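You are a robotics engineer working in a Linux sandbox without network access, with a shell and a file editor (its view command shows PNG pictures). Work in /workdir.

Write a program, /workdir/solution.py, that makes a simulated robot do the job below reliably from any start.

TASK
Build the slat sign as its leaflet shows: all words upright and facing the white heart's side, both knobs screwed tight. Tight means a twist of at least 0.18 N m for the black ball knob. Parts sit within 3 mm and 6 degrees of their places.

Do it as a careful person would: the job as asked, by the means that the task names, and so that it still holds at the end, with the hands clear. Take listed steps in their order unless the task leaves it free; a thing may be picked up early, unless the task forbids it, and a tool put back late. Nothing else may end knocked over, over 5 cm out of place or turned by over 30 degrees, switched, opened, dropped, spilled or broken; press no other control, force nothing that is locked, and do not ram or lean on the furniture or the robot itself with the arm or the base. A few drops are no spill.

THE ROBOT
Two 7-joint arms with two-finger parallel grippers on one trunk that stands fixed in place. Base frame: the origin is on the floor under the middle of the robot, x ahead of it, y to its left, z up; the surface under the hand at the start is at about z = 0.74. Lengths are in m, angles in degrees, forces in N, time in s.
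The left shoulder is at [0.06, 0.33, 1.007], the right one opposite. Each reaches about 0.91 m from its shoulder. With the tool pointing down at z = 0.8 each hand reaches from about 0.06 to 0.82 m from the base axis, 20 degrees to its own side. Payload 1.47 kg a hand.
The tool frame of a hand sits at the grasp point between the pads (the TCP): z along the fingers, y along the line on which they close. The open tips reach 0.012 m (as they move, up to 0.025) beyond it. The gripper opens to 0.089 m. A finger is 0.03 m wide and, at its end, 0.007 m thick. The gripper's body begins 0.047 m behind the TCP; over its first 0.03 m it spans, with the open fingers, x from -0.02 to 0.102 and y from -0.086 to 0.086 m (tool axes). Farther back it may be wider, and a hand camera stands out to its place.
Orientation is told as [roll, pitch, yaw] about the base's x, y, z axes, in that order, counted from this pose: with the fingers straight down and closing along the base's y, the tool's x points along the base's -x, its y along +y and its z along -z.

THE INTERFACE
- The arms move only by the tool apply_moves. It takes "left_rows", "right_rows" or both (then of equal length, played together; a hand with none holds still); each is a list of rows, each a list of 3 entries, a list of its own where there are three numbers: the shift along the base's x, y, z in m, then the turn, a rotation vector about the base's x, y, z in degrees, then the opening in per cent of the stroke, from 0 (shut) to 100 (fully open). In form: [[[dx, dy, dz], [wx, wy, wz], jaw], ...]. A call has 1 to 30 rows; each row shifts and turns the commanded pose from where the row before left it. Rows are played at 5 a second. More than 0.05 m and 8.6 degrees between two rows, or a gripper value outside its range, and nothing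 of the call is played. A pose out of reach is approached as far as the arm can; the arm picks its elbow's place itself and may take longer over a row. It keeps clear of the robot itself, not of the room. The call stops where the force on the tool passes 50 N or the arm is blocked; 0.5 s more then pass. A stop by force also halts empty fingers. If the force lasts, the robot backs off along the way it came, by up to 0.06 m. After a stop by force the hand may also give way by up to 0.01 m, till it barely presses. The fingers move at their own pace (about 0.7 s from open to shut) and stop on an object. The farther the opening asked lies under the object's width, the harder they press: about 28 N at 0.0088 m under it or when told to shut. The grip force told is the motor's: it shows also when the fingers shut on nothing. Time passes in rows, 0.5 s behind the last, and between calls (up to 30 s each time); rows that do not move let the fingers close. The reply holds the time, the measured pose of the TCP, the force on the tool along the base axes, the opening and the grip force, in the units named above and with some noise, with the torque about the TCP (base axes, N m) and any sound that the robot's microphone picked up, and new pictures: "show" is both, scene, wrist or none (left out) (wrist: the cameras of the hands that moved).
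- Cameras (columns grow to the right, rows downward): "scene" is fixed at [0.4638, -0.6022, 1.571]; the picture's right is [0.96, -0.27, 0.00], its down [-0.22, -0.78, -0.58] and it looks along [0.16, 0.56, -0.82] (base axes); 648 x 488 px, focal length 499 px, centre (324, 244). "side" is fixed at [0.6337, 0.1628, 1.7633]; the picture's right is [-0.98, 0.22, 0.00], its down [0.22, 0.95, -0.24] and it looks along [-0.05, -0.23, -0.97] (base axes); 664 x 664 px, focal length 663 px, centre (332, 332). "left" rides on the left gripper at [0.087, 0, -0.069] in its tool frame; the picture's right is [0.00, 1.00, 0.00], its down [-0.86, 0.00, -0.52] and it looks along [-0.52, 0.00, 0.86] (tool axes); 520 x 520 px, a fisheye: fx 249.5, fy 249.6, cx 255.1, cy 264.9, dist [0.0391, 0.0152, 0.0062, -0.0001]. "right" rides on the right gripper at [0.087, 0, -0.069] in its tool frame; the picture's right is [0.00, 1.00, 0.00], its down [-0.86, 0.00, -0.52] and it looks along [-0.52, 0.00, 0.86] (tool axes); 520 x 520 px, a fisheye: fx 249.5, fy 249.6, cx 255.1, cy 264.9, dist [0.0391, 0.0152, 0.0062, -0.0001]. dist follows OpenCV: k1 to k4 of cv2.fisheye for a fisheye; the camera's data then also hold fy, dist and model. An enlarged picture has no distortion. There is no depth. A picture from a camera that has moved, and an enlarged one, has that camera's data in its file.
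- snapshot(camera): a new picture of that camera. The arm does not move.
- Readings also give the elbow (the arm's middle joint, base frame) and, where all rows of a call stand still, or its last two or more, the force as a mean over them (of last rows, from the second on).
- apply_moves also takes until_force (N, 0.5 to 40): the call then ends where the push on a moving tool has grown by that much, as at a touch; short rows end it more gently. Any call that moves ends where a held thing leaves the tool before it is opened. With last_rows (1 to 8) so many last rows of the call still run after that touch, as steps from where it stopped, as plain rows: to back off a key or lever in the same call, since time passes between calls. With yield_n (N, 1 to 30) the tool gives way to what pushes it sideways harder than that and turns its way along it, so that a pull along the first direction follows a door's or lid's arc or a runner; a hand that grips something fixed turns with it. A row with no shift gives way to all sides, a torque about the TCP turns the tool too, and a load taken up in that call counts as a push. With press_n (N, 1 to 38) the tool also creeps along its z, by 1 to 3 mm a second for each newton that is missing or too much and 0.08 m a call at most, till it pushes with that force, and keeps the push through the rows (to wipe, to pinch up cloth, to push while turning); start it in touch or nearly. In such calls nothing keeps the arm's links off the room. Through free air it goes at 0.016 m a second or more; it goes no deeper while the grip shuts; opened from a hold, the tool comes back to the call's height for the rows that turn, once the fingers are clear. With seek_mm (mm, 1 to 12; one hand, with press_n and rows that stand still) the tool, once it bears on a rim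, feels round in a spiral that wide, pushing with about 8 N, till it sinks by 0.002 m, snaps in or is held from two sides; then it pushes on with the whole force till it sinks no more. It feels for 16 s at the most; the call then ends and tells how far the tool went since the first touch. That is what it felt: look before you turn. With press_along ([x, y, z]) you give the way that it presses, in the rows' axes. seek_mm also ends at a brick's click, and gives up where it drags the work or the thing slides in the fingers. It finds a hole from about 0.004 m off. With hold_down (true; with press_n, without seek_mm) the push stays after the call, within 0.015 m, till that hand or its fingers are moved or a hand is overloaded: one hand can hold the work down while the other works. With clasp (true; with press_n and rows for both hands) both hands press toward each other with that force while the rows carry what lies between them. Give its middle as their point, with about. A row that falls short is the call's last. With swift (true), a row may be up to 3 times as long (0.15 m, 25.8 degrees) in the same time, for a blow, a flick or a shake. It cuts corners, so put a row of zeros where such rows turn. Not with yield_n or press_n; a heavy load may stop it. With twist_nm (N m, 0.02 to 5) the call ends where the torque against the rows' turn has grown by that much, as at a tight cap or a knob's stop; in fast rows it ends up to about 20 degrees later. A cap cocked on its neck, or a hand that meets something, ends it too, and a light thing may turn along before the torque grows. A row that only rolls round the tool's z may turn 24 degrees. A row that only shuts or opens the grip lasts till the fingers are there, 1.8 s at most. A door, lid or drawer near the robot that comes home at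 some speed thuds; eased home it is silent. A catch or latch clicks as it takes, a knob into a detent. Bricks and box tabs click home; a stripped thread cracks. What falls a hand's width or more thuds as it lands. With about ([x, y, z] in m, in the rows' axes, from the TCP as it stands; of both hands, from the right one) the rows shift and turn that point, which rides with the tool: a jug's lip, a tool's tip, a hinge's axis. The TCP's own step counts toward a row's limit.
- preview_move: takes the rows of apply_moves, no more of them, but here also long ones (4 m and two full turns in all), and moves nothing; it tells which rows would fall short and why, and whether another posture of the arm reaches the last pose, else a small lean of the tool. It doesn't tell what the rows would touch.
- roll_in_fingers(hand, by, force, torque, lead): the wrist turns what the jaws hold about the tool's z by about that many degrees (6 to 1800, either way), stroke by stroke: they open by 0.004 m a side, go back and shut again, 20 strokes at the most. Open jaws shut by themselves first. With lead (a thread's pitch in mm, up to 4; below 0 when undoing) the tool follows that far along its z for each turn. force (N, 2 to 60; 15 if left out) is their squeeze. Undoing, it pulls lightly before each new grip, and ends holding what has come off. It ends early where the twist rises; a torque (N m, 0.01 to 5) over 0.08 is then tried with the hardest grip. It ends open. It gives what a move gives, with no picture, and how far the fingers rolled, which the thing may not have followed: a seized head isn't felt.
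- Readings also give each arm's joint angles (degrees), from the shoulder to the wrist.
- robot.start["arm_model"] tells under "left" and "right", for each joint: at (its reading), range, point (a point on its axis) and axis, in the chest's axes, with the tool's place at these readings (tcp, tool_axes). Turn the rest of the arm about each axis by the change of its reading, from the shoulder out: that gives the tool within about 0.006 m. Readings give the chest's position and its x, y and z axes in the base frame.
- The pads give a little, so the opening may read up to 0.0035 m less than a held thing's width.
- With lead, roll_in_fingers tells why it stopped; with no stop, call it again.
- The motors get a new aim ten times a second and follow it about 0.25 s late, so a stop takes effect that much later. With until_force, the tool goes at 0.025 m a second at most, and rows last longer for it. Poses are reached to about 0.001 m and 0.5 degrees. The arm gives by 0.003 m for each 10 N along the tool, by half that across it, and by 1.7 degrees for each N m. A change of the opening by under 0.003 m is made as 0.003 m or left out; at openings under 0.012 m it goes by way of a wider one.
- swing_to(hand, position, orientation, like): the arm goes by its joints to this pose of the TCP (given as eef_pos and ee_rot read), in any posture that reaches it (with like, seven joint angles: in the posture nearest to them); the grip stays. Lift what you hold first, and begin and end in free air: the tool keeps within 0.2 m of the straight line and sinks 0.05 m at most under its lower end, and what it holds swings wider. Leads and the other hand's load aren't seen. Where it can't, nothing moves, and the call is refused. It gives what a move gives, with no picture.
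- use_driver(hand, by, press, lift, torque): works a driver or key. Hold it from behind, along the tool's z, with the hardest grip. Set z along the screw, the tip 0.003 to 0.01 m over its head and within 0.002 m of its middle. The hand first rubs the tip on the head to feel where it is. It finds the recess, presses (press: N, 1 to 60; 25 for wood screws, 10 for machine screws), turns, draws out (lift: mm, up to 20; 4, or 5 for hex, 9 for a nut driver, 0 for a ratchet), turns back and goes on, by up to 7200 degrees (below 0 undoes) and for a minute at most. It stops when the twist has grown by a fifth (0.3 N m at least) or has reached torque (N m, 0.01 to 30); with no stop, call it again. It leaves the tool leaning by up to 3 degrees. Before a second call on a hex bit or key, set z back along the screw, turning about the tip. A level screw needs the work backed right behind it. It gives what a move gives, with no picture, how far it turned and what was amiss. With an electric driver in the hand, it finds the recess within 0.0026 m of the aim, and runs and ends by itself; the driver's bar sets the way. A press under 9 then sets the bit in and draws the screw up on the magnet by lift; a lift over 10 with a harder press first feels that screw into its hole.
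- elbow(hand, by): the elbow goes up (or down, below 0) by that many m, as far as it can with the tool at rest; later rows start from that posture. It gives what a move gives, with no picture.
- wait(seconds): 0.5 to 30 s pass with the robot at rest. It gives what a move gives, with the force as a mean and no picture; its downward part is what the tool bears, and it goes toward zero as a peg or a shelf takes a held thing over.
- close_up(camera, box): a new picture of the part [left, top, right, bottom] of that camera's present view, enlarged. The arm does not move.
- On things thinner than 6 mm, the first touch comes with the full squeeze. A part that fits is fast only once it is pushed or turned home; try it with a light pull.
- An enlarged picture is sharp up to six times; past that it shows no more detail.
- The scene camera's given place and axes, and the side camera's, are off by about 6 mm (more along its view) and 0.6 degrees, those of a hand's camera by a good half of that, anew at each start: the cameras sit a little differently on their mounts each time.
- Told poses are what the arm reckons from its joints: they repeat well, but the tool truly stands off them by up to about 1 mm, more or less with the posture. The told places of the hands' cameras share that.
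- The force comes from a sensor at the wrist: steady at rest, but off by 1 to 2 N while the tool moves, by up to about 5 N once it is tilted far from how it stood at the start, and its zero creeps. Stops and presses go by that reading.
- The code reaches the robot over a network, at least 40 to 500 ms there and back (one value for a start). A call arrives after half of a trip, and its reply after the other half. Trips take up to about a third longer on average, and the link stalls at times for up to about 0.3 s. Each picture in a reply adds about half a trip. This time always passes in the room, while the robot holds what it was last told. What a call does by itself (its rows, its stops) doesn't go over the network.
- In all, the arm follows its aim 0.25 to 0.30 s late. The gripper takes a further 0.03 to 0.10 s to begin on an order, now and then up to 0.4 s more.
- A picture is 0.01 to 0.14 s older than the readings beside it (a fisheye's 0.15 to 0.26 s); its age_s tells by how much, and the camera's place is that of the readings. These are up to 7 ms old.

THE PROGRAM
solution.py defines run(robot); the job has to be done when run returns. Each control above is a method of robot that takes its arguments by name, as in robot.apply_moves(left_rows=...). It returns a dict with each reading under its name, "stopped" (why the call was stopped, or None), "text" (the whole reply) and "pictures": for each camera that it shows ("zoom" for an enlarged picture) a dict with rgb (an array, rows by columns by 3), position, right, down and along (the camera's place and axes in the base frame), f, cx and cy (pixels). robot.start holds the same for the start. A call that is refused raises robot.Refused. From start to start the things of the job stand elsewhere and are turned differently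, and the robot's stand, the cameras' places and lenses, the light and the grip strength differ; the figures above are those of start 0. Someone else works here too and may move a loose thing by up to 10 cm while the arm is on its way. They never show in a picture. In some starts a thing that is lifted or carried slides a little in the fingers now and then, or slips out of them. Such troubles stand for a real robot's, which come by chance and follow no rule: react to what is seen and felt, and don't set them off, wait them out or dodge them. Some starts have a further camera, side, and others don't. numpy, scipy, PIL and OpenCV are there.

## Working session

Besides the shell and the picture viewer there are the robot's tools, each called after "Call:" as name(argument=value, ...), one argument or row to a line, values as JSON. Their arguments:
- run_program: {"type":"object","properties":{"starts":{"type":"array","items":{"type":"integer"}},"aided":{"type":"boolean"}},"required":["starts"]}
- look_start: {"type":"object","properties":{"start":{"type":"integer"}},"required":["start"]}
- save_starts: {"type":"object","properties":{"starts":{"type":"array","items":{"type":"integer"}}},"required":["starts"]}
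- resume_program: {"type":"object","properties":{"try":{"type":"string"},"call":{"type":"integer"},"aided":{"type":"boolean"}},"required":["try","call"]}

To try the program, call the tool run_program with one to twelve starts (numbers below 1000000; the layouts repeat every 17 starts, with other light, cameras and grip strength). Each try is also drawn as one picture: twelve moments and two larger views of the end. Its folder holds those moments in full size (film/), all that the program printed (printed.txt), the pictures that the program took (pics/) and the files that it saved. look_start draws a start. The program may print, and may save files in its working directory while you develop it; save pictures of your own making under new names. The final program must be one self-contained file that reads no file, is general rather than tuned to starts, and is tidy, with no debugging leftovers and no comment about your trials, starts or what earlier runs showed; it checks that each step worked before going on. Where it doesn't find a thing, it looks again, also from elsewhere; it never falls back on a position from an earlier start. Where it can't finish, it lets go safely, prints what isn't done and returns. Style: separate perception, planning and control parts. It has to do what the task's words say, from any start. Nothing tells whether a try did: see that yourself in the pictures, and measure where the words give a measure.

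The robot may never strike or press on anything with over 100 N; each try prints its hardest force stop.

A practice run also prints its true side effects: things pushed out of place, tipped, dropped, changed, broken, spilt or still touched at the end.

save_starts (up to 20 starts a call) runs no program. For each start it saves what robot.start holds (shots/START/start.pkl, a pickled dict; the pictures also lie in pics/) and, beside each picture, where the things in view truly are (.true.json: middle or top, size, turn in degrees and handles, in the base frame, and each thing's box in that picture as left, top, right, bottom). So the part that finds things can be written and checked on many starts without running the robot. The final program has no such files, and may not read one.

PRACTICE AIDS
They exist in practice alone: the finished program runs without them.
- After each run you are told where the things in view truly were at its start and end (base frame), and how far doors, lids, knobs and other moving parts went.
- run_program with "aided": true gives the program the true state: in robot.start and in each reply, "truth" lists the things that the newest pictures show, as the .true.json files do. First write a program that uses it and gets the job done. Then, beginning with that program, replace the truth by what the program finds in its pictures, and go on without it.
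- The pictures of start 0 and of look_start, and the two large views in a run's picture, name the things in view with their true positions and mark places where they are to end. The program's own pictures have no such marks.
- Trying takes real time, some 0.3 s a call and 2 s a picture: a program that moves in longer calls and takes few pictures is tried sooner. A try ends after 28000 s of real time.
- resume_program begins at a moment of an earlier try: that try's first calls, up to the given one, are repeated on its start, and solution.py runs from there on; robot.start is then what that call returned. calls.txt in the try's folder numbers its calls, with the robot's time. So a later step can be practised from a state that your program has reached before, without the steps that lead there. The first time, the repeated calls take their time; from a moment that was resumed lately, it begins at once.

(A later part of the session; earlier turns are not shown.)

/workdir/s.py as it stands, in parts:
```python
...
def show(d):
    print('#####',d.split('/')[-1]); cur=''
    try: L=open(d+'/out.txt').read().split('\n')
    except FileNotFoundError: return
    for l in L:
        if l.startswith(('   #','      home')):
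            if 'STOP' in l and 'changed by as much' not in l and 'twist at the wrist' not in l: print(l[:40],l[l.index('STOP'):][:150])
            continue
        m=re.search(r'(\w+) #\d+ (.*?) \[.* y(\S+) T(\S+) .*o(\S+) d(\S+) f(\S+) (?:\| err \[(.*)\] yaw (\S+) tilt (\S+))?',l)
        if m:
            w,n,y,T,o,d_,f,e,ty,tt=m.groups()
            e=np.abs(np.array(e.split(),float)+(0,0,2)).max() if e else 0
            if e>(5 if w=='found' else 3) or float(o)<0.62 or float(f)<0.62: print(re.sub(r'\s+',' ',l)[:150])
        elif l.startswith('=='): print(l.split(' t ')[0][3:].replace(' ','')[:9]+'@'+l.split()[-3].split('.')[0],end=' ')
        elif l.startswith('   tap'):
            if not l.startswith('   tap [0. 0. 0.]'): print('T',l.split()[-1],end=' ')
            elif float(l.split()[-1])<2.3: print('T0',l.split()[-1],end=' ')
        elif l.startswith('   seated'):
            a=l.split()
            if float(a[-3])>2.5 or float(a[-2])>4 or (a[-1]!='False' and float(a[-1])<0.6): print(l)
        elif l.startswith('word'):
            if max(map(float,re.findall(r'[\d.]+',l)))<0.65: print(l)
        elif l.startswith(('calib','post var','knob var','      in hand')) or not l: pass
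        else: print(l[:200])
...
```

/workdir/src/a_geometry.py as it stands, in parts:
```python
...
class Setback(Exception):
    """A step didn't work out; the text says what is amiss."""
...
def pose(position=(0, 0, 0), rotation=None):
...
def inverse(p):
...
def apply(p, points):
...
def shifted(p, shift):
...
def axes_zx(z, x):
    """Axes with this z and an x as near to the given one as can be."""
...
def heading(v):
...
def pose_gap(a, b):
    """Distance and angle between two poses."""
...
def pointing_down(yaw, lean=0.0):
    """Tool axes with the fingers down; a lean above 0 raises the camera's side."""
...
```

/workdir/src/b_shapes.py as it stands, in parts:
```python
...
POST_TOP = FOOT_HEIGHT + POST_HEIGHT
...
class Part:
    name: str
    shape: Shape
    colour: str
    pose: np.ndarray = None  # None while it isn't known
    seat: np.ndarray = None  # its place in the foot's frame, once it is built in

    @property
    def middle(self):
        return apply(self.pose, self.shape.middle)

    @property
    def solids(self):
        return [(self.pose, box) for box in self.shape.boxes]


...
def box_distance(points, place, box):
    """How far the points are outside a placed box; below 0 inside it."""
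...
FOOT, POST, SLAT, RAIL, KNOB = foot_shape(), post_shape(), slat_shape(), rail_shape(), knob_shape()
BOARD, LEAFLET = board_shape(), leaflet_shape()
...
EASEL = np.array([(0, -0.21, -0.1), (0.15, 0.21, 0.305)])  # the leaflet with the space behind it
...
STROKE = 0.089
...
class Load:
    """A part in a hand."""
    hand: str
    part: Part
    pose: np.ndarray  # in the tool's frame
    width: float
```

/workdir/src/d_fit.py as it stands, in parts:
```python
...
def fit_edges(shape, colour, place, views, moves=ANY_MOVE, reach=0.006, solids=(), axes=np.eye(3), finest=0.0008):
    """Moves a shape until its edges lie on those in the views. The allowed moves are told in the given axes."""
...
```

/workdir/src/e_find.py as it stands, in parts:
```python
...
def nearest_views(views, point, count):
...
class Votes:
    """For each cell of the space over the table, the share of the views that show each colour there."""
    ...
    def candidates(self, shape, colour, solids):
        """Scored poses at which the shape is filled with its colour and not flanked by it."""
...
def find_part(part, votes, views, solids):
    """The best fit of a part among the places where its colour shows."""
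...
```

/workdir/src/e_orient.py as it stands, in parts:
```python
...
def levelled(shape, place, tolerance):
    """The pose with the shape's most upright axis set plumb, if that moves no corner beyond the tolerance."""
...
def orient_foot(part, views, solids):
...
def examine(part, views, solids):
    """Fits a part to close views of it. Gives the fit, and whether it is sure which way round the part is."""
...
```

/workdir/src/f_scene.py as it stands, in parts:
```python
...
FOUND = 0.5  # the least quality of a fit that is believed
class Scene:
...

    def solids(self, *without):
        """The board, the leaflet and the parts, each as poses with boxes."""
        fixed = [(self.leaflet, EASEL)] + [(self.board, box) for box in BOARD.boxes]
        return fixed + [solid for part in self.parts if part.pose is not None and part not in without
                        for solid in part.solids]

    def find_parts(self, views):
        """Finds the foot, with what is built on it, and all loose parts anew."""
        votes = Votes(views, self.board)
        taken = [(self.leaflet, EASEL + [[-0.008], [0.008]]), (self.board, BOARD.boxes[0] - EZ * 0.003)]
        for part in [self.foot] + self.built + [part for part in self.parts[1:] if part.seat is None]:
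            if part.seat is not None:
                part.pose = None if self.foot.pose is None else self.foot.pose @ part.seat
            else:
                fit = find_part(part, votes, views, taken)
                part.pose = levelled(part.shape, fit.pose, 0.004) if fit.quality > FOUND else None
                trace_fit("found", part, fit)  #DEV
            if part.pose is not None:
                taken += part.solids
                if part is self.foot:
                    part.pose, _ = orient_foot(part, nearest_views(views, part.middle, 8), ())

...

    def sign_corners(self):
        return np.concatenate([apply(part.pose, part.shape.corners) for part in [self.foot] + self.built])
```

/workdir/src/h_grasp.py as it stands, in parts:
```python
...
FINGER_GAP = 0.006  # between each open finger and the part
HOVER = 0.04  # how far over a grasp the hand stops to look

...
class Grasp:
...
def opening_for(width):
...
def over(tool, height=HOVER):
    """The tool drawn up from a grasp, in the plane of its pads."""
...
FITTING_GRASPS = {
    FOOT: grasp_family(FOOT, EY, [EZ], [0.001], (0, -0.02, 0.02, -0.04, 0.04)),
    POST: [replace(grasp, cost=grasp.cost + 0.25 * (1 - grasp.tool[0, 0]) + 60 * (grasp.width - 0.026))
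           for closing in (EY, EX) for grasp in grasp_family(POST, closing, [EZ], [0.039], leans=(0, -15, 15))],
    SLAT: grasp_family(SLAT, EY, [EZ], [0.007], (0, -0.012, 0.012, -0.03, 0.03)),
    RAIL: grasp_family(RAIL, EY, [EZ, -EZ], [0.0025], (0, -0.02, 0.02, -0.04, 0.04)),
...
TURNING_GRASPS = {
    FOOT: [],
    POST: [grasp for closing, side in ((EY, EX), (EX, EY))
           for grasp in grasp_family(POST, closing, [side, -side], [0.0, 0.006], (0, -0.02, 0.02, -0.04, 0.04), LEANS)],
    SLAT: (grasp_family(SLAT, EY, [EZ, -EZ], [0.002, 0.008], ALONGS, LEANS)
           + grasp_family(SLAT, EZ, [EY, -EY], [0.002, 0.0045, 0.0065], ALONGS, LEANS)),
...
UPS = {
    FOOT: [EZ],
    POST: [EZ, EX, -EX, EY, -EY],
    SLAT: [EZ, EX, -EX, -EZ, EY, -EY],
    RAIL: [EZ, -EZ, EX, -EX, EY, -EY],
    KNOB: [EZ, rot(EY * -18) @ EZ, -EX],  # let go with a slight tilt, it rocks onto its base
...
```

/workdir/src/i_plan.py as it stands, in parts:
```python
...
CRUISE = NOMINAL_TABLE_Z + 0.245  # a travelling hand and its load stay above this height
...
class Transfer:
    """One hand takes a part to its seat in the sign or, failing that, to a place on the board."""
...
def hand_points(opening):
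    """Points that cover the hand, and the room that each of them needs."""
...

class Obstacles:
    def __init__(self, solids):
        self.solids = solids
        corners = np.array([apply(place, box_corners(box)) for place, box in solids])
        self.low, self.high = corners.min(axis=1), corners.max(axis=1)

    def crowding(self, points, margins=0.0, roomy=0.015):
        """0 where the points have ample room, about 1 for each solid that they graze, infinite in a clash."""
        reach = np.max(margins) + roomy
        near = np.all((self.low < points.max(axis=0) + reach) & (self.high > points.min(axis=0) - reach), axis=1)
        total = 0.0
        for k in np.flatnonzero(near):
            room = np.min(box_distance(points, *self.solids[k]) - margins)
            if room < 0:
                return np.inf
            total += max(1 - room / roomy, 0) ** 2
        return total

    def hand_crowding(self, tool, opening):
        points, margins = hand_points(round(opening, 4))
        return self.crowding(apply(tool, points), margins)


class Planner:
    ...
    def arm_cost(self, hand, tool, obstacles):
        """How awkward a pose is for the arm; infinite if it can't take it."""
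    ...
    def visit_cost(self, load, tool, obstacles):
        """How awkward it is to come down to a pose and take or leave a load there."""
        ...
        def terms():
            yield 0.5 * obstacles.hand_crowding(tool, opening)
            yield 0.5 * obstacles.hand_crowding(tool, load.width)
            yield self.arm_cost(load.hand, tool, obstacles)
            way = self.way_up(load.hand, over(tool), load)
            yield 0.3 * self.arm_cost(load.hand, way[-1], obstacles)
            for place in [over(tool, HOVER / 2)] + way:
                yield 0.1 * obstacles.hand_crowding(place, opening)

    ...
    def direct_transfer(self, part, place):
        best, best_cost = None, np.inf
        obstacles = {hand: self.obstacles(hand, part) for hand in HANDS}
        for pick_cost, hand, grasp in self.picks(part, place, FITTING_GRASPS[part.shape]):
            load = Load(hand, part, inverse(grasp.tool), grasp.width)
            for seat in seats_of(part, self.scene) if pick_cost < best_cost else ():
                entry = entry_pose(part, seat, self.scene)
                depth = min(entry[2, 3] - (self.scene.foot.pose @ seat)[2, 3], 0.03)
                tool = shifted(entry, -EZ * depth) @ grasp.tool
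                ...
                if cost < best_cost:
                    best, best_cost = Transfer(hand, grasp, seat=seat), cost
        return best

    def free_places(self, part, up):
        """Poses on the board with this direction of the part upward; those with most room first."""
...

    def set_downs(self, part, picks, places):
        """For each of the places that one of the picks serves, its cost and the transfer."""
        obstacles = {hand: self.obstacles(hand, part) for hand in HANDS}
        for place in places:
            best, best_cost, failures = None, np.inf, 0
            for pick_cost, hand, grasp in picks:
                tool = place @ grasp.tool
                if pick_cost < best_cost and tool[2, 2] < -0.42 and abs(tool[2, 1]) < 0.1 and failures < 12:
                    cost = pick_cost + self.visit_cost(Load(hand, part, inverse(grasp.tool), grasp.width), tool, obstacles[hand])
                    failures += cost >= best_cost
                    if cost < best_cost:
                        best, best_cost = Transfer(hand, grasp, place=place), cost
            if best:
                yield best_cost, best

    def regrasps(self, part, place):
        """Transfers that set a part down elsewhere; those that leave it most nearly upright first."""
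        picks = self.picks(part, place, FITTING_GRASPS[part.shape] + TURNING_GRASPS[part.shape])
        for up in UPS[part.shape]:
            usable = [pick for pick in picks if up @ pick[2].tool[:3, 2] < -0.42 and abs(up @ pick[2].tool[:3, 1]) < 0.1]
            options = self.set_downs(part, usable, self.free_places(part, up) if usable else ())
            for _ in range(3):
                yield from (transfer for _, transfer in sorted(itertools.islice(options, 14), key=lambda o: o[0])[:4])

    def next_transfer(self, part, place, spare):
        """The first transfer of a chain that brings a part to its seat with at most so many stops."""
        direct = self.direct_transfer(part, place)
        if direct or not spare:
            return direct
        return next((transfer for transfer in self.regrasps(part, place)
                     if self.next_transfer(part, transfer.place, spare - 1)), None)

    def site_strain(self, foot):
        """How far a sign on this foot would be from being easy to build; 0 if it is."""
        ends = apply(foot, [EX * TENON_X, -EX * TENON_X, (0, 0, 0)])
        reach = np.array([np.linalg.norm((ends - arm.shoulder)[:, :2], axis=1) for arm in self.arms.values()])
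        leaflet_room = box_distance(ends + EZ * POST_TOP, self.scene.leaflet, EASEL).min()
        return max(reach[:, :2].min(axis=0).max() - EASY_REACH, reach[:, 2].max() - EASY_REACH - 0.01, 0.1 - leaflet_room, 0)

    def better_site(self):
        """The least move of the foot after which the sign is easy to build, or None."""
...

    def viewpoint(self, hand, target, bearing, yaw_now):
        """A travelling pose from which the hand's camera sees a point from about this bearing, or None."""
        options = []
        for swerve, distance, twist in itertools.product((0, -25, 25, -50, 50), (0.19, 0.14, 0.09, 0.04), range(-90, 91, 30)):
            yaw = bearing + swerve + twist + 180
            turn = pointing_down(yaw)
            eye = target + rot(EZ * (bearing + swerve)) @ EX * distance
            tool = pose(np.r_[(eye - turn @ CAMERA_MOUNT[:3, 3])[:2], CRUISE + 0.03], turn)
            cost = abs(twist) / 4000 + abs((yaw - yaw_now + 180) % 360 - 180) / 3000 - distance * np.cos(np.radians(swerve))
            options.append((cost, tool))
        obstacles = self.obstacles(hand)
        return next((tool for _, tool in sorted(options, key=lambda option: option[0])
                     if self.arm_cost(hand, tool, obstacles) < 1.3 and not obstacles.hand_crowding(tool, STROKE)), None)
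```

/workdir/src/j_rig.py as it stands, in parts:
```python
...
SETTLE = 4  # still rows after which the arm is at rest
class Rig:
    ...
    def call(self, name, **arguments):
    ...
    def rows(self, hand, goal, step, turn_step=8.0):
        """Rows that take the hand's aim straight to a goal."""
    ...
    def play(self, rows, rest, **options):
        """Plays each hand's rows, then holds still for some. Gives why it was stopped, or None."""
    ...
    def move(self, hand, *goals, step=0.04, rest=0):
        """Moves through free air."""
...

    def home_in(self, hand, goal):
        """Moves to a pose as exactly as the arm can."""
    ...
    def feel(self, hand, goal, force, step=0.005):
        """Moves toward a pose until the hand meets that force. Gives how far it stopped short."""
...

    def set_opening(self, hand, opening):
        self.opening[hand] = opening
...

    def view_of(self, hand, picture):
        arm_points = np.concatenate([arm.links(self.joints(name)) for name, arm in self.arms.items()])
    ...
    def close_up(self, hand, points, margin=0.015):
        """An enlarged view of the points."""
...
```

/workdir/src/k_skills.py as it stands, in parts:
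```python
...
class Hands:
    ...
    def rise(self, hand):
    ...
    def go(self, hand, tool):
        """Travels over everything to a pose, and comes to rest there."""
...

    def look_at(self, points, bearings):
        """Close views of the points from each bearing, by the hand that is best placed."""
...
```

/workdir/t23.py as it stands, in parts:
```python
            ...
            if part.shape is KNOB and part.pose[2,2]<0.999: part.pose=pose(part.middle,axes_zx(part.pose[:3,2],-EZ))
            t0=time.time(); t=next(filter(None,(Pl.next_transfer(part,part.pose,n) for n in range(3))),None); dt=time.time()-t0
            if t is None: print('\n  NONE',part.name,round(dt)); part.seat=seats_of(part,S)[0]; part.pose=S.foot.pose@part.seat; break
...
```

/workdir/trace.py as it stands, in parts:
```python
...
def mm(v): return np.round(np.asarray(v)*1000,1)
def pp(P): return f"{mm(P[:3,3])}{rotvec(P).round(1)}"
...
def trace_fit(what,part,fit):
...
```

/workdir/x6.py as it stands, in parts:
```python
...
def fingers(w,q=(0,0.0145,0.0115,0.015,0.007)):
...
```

```bash
cd /workdir && cat > ed.py <<'E'
def sub(fn,a,b):
    s=open('/workdir/src/'+fn).read()
    if s.count(a)!=1: print('SUB FAILED',fn,repr(a[:60]),s.count(a)); return
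    open('/workdir/src/'+fn,'w').write(s.replace(a,b))
def cut(fn,a,b,new):
    s=open('/workdir/src/'+fn).read()
    try: i=s.index(a); j=s.index(b,i) if b else len(s)
    except ValueError: print('CUT FAILED',fn,a,b); open('/workdir/failed_cut.txt','a').write(new); return
    open('/workdir/src/'+fn,'w').write(s[:i]+new+s[j:])
E
python3 - <<'E'
from ed import *
cut('f_scene.py','    def find_parts',None,'''    def sign_corners(self):
        return np.concatenate([apply(part.pose, part.shape.corners) for part in [self.foot] + self.built])

    def put_sign(self, place):
        self.foot.pose = place
        for part in self.built:
            part.pose = place @ part.seat

    def find_sign(self, votes, views, taken):
        """Finds the foot, under whatever is built on it."""
        foot = self.foot
        if self.built:
            starts = [foot.pose] + [min(place, place @ HALF_TURN, key=lambda way: pose_gap(way, foot.pose)[1])
                                    for _, place in votes.candidates(FOOT, foot.colour, taken)]
            fits = [fit_edges(FOOT, foot.colour, start, nearest_views(views, start[:3, 3], 8), LEVEL_MOVE, 0.01,
                              [(start @ part.seat, part.shape.boxes[0]) for part in self.built], finest=0.002)
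                    for start in starts]
            fit = max(fits, key=lambda other: other.quality)
        else:
            fit = find_part(foot, votes, views, taken)
        trace_fit("found", foot, fit)  #DEV
        if fit.quality < FOUND:
            raise Setback("the foot isn't in sight")
        self.put_sign(fit.pose)

    def find_parts(self, views):
        """Finds the sign and all loose parts anew."""
        votes = Votes(views, self.board)
        taken = [(self.leaflet, EASEL + [[-0.008], [0.008]]), (self.board, BOARD.boxes[0] - EZ * 0.003)]
        self.find_sign(votes, views, taken)
        taken += [solid for part in [self.foot] + self.built for solid in part.solids]
        for part in self.loose:
            fit = find_part(part, votes, views, taken)
            part.pose = levelled(part.shape, fit.pose, 0.004) if fit.quality > FOUND else None
            trace_fit("found", part, fit)  #DEV
            if part.pose is not None:
                taken += part.solids

    def refit(self, part, views, moves, reach):
        fit = fit_edges(part.shape, part.colour, part.pose, views, moves, reach, self.solids(part))
        trace_fit("refit", part, fit)  #DEV
        return fit

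    def refit_sign(self, views):
        """Measures the foot, and how the posts stand on it within their play."""
        fit = self.refit(self.foot, views, LEVEL_MOVE, 0.008)
        if fit.quality < FOUND:
            raise Setback("the foot isn't where it was")
        self.put_sign(fit.pose)
        if not self.built:
            self.foot.pose, _ = orient_foot(self.foot, views, ())
        for post in self.posts:
            if post.seat is not None:
                fit = self.refit(post, views, ANY_MOVE, 0.004)
                standing = shifted(fit.pose, EZ * (post.pose[2, 3] - fit.pose[2, 3]))
                if fit.quality > FOUND and pose_gap(standing, post.pose)[0] < 0.004:
                    post.pose = standing

    def sign_shows(self, view):
        """Whether a view shows the sign where it is thought to be."""
        parts = [part for part in [self.foot] + self.built if part.shape is not SLAT]
        fits = [fit_edges(part.shape, part.colour, part.pose, [view], SHIFT, 0.003, self.solids(part), finest=0.0015)
                for part in parts]
        print("   shows", [fit.evidence for fit in fits])  #DEV
        return sum(fit.evidence for fit in fits) >= 0

    def fit_over_seat(self, part, views):
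        """The best fit of a part in its seat, or stuck on the way down to it."""
        seat = self.foot.pose @ part.seat
        travel = POST_TOP + 0.016 - part.seat[2, 3] if part.shape is SLAT else 0.02
        moves = {KNOB: SHIFT, SLAT: (2, 4)}.get(part.shape, ANY_MOVE)
        fits = [fit_edges(part.shape, part.colour, shifted(seat, EZ * height), views, moves, 0.005,
                          self.solids(part), self.foot.pose[:3, :3]) for height in np.arange(0, travel, 0.008)]
        trace_fit("seat", part, max(fits, key=lambda fit: fit.quality * fit.detail * (1.2 if fit is fits[0] else 1)))  #DEV
        return max(fits, key=lambda fit: fit.quality * fit.detail * (1.2 if fit is fits[0] else 1))


''')
sub('f_scene.py','''    def solids(self, *without):''','''    @property
    def loose(self):
        return [part for part in self.parts if part.seat is None and part is not self.foot]

    def solids(self, *without):''')
sub('h_grasp.py','HOVER = 0.04','HOVER = 0.06')
sub('i_plan.py','''    hand: str
    grasp: Grasp''','''    part: Part
    hand: str
    grasp: Grasp''')
sub('i_plan.py','Transfer(hand, grasp, seat=seat)','Transfer(part, hand, grasp, seat=seat)')
sub('i_plan.py','for place in [over(tool, HOVER / 2)] + way:','for place in [over(tool, HOVER / 4), over(tool, HOVER / 2)] + way:')
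cut('i_plan.py','    def set_downs','    def site_strain','''    def set_downs(self, part, picks, places):
        """For each of the places that one of the picks serves, its cost and the transfer."""
        obstacles = {hand: self.obstacles(hand, part) for hand in HANDS}
        for place in places:
            best, best_cost, failures = None, np.inf, 0
            for pick_cost, hand, grasp in picks:
                if pick_cost < best_cost and failures < 12:
                    load = Load(hand, part, inverse(grasp.tool), grasp.width)
                    cost = pick_cost + self.visit_cost(load, place @ grasp.tool, obstacles[hand])
                    failures += cost >= best_cost
                    if cost < best_cost:
                        best, best_cost = Transfer(part, hand, grasp, place=place), cost
            if best:
                yield best_cost, best

    def place_for(self, load):
        """Where a hand can put its load away: a free place, or else the one that it came from."""
        part, grasp = load.part, Grasp(inverse(load.pose), load.width)
        ups = [up for up in UPS[part.shape] if can_set_down(part.shape, grasp, up)]
        places = (place for up in ups for place in self.free_places(part, up))
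        return next((transfer.place for _, transfer in self.set_downs(part, [(0, load.hand, grasp)], places)), part.pose)

    def regrasps(self, part, place):
        """Transfers that set a part down elsewhere; those that leave it most nearly upright first."""
        picks = self.picks(part, place, FITTING_GRASPS[part.shape] + TURNING_GRASPS[part.shape])
        for up in UPS[part.shape]:
            usable = [pick for pick in picks if can_set_down(part.shape, pick[2], up)]
            options = self.set_downs(part, usable, self.free_places(part, up) if usable else ())
            for _ in range(3):
                batch = sorted(itertools.islice(options, 14), key=lambda option: option[0])
                yield from (transfer for _, transfer in batch[:4])

    def chain(self, part, place, stops):
        """The first transfer of a chain that brings a part to its seat with so many stops, or None."""
        if not stops:
            return self.direct_transfer(part, place)
        return next((transfer for transfer in self.regrasps(part, place)
                     if self.chain(part, transfer.place, stops - 1)), None)

    def clearing(self, part):
        """A transfer that takes one of a part's neighbours out of the way, or None."""
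        points = apply(part.pose, part.shape.surface)
        gaps = {other: box_distance(points, *other.solids[0]).min()
                for other in self.scene.loose if other is not part and other.pose is not None}
        return next((transfer for other in sorted(gaps, key=gaps.get) if gaps[other] < 0.1
                     for transfer in self.regrasps(other, other.pose)), None)

    def next_transfer(self, part, least_stops):
        chains = (self.chain(part, part.pose, stops) for stops in range(least_stops, 3))
        return next(filter(None, chains), None) or next(self.regrasps(part, part.pose), None) or self.clearing(part)

''')
sub('i_plan.py','''class Obstacles:''','''def can_set_down(shape, grasp, up):
    """Whether the hand stays clear of the table when it sets a part down with this direction upward."""
    if up @ grasp.tool[:3, 2] > -0.42 or abs(up @ grasp.tool[:3, 1]) > 0.1:
        return False
    points, margins = hand_points(round(grasp.width, 4))
    return np.min(apply(grasp.tool, points) @ up - margins) > np.min(shape.surface @ up)


class Obstacles:''')
cut('i_plan.py','    def viewpoint',None,'''    def viewpoint(self, hand, target, bearing, yaw_now):
        """A travelling pose from which the hand's camera sees a point from about this bearing, or None."""
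        options = []
        for swerve, distance, twist, sink in itertools.product(
                (0, -25, 25, -50, 50), (0.17, 0.13, 0.09, 0.04), range(-90, 91, 30), (0, 0.04)):
            yaw = bearing + swerve + twist + 180
            turn = pointing_down(yaw)
            eye = target + rot(EZ * (bearing + swerve)) @ EX * distance * (1 - 4 * sink)
            tool = pose(np.r_[(eye - turn @ CAMERA_MOUNT[:3, 3])[:2], max(target[2] + 0.25 - sink, CRUISE + 0.03)], turn)
            effort = abs(twist) / 4000 + abs((yaw - yaw_now + 180) % 360 - 180) / 3000
            options.append((effort + sink - distance * np.cos(np.radians(swerve)), tool))
        obstacles = self.obstacles(hand)
        return next((tool for _, tool in sorted(options, key=lambda option: option[0])
                     if self.arm_cost(hand, tool, obstacles) < 1.3 and not obstacles.hand_crowding(tool, STROKE)), None)


''')
sub('b_shapes.py','''    width: float

''','''    width: float
    seat: np.ndarray = None  # the seat that it is being lowered into

''')
cut('j_rig.py','    def home_in','    def set_opening','''    def feel(self, hand, goal, force, step=0.005, rest=1):
        """Moves toward a pose until the hand meets that force. Gives how far it stopped short."""
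        self.play({hand: self.rows(hand, goal, step)}, rest, until_force=force)
        return pose_gap(goal, self.tool(hand))[0]

    def settle(self, hand, goal, point):
        """Eases the hand to a pose, and makes up for what a point that rides with it is still off."""
        if self.feel(hand, goal, force=6, step=0.004, rest=SETTLE) > 0.004:
            raise Setback(f"the {hand} hand met something on its way")
        miss = (point - apply(self.tool(hand) @ inverse(goal), point)) * (1, 1, 0)
        print("      home", mm(miss))  #DEV
        if np.linalg.norm(miss) > 0.0006:
            self.move(hand, shifted(self.aim[hand], miss), rest=2)

''')
sub('j_rig.py','''    def view_of(''','''    def roll(self, hand, angle, torque):
        """Screws down what is between the fingers. Gives how far they rolled and why they stopped, or None."""
        reply = self.call("roll_in_fingers", hand=hand, by=angle, force=20, torque=torque, lead=1.0)
        self.aim[hand], self.opening[hand] = self.tool(hand), self.width(hand)
        print("   keys", [k for k in reply if not k.startswith(HANDS)], reply[hand + "_grip_force"]); reply.setdefault("fingers rolled", float(reply["text"].split("fingers rolled:")[1].split()[0]))  #DEV
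        return reply["fingers rolled"], reply["stopped"]

    def view_of(''')
cut('k_skills.py','    def look_at',None,'''    def nearest_hand(self, target):
        return min(HANDS, key=lambda hand: np.linalg.norm(target - self.rig.arms[hand].shoulder)
                   + 0.3 * np.linalg.norm(target - self.rig.tool(hand)[:3, 3]))

    def look_at(self, hand, points, bearings):
        """Close views of the points from each bearing."""
        target, views = (points.min(axis=0) + points.max(axis=0)) / 2, []
        for bearing in bearings:
            tool = self.planner.viewpoint(hand, target, bearing, heading(-self.rig.tool(hand)[:3, 0]))
            if tool is not None:
                self.rig.opening[hand] = STROKE
                self.go(hand, tool)
                views.append(self.rig.close_up(hand, points))
        if not views:
            raise Setback(f"the {hand} hand can't look at {target.round(2)}")
        return views

    def inspect(self, part):
        """Measures how a loose part lies. Gives whether it shows which way round it is."""
        if part.pose is None:
            raise Setback(f"the {part.name} isn't in sight")
        bearing = heading(part.pose[:3, :3] @ (0.4 if self.surveys % 2 else -0.4, 1, 0.6))
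        turns = (0, 120, 240) if part.shape is KNOB else (0, 180)
        views = self.look_at(self.nearest_hand(part.middle), apply(part.pose, part.shape.corners),
                             [bearing + turn for turn in turns])
        fit, sure = examine(part, views, self.scene.solids(part))
        trace_fit("exam", part, fit)  #DEV
        if fit.quality < FOUND:
            raise Setback(f"the {part.name} isn't where it was")
        part.pose = fit.pose
        if part.shape is KNOB:
            part.pose = pose(part.middle, axes_zx(fit.pose[:3, 2], 0.001 * EX - EZ))
        return sure

    def check_grip(self):
        if self.load and abs(self.rig.width(self.load.hand) - self.load.width) > 0.0045:
            raise Setback(f"the {self.load.part.name} isn't in the fingers as it should be")

    def take_hold(self, part, hand, grasp):
        rig = self.rig
        self.rise(hand)
        rig.opening[hand] = opening_for(grasp.width)
        self.go(hand, over(part.pose @ grasp.tool))
        view = rig.close_up(hand, apply(part.pose, part.shape.corners))
        fit = self.scene.refit(part, [view], (0, 1) if part.shape is KNOB else SLIDE, 0.005)
        if fit.quality < FOUND:
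            raise Setback(f"the {part.name} isn't where it was")
        part.pose, tool = fit.pose, fit.pose @ grasp.tool
        rig.move(hand, over(tool, HOVER - 0.01))
        if rig.feel(hand, tool, force=6) > 0.004:
            raise Setback(f"the fingers met something on their way to the {part.name}")
        rig.set_opening(hand, 0.0)
        print("      grip", rig.readings[hand + "_grip_force"])  #DEV
        if abs(rig.width(hand) - grasp.width) > 0.0045:
            rig.set_opening(hand, opening_for(max(grasp.width, rig.width(hand))))
            raise Setback(f"the fingers didn't get hold of the {part.name}")
        slid = apply(inverse(rig.tool(hand)), tool[:3, 3]) * (1, 0, 1)
        self.load = Load(hand, part, shifted(inverse(grasp.tool), slid), grasp.width)

    def pick(self, transfer):
        self.take_hold(transfer.part, transfer.hand, transfer.grasp)
        self.rig.move(transfer.hand, shifted(self.rig.aim[transfer.hand], EZ * 0.02), step=0.007)
        self.check_grip()

    def measure_load(self):
        """Measures how the load sits in the fingers."""
        load, part = self.load, self.load.part
        view = self.rig.close_up(load.hand, apply(self.rig.tool(load.hand) @ load.pose, part.shape.corners))
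        moves = SHIFT if part.shape is KNOB else ANY_MOVE
        fits = [fit_edges(part.shape, part.colour, view.tool @ load.pose, [view], moves, reach, finest=0.0005)
                for reach in (0.002, 0.01)]
        fit = max(fits, key=lambda other: other.evidence + 6 * (other is fits[0]))
        trace_fit("held", replace(part, pose=view.tool @ load.pose), fit); print("      in hand", pp(inverse(load.pose) @ inverse(view.tool) @ fit.pose), [f.evidence for f in fits])  #DEV
        if fit.quality < FOUND:
            raise Setback(f"the {part.name} isn't in the fingers as it should be")
        load.pose = inverse(view.tool) @ fit.pose

    def let_go(self):
        load, rig = self.load, self.rig
        load.part.pose, load.part.seat, self.load = rig.tool(load.hand) @ load.pose, load.seat, None
        rig.set_opening(load.hand, opening_for(load.width))
        rig.move(load.hand, over(rig.aim[load.hand]), step=0.012)
        self.rise(load.hand)

    def set_down(self, place, measure=True):
        load, rig = self.load, self.rig
        load.seat = None
        self.go(load.hand, shifted(place, EZ * 0.04) @ inverse(load.pose))
        if measure:
            self.measure_load()
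            rig.settle(load.hand, shifted(place, EZ * 0.006) @ inverse(load.pose), place[:3, 3])
        rig.feel(load.hand, shifted(place, -EZ * 0.008) @ inverse(load.pose), force=3, step=0.001)
        self.let_go()

    def free_hands(self):
        """Puts away what is held, and lifts both hands clear."""
        load = self.load
        if load:
            self.rig.play({load.hand: []}, SETTLE)
            width = self.rig.width(load.hand)
            if width < 0.003 or self.rig.opening[load.hand]:
                self.let_go()
            else:
                load.width = width
                self.set_down(self.planner.place_for(load), measure=False)
        for hand in HANDS:
            self.rise(hand)


''')
E
sed -i 's/t=next(filter(None,(Pl.next_transfer(part,part.pose,n) for n in range(3))),None)/t=Pl.next_transfer(part,0)/' t23.py
python3 - <<'E'
s=open('/workdir/s.py').read()
a=s.index("        elif l.startswith('   tap')"); b=s.index("        elif l.startswith('   seated')")
s=s[:a]+"        elif l.startswith('   tap'): print(l.split()[-1],end=' ')\n        elif l.startswith('   shows'):\n            if sum(eval(l[8:]))<25: print(l)\n"+s[b:]
s=s.replace("'      in hand'","'      in hand','      grip','   keys'").replace("float(a[-3])>2.5","abs(float(a[-3]))>2")
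open('/workdir/s.py','w').write(s)
E
./mk.sh; (python3 t23.py 8 3 5 > o0.txt &) ; python3 t23.py 13 6 4; sleep 5; cat o0.txt
```

```text
== 13 strain 0.038 move foot ('right', array([0.063, 0.   ])) 0 fip:l,0.0,0s sep:r,0.5,0s brs:r,0.0,0s grs:l,0.0,0s whs:l,0.3,0s 
     black slat left leans 60 35 up [1. 0. 0.] at [0.59 0.07] g [59.  21.8  0. ] 12s 
     black slat left leans 55 35 up [0. 0. 1.] at [0.48 0.07] g [ 3.2  0.  22.3] 2s bls:r,0.0,0s rar:r,0.0,0s fik:r,0.0,0s sek:r,0.0,0s 
== 6 strain 0 fip:r,0.0,0s 
     second post right leans 4 55 up [0. 0. 1.] at [0.32 0.02] g [  0.  -19.3  47.6] 1s sep:l,0.0,0s brs:l,0.0,0s grs:l,0.0,0s whs:l,0.3,0s bls:r,0.3,0s rar:r,0.0,0s fik:r,0.0,0s 
     second knob right leans 20 20 up [0. 0. 1.] at [ 0.32 -0.01] g [-7.1  0.  19.5] 1s sek:r,0.0,0s 
== 4 strain 0 fip:r,0.0,0s 
     second post right leans 35 55 up [0. 0. 1.] at [ 0.57 -0.23] g [  0.  -19.3  67.6] 2s sep:r,0.6,0s brs:l,0.0,0s grs:r,0.3,0s whs:l,0.3,0s bls:l,0.3,0s rar:r,0.0,0s fik:l,0.0,0s sek:r,0.0,0s 
== 8 strain 0 fip:r,0.0,0s sep:r,0.0,0s brs:r,0.0,0s grs:r,0.0,0s whs:r,0.0,0s bls:l,0.0,0s rar:l,0.0,0s fik:r,0.0,0s 
     second knob right leans 30 20 up [-1.  0.  0.] at [ 0.53 -0.01] g [-19.5   0.   -7.1] 6s 
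     second knob left leans 30 42 up [-0.3  0.   1. ] at [ 0.53 -0.01] g [-18.    0.   10.4] 1s sek:l,0.0,0s 
== 3 strain 0.018 move foot ('right', array([0.028, 0.   ])) 0 fip:r,0.6,0s sep:r,0.7,0s brs:l,0.1,0s 
     green slat right leans 41 55 up [1. 0. 0.] at [0.43 0.06] g [-47.4 -25.8   0. ] 12s 
     green slat left leans 55 35 up [0. 0. 1.] at [0.43 0.06] g [ 3.2  0.  22.3] 2s grs:r,0.0,0s whs:l,0.0,0s bls:l,0.3,0s rar:r,0.0,0s fik:r,0.0,0s 
     second knob right leans 10 10 up [0. 0. 1.] at [ 0.43 -0.06] g [ 3.6  0.  20.5] 2s sek:l,0.0,0s 
```

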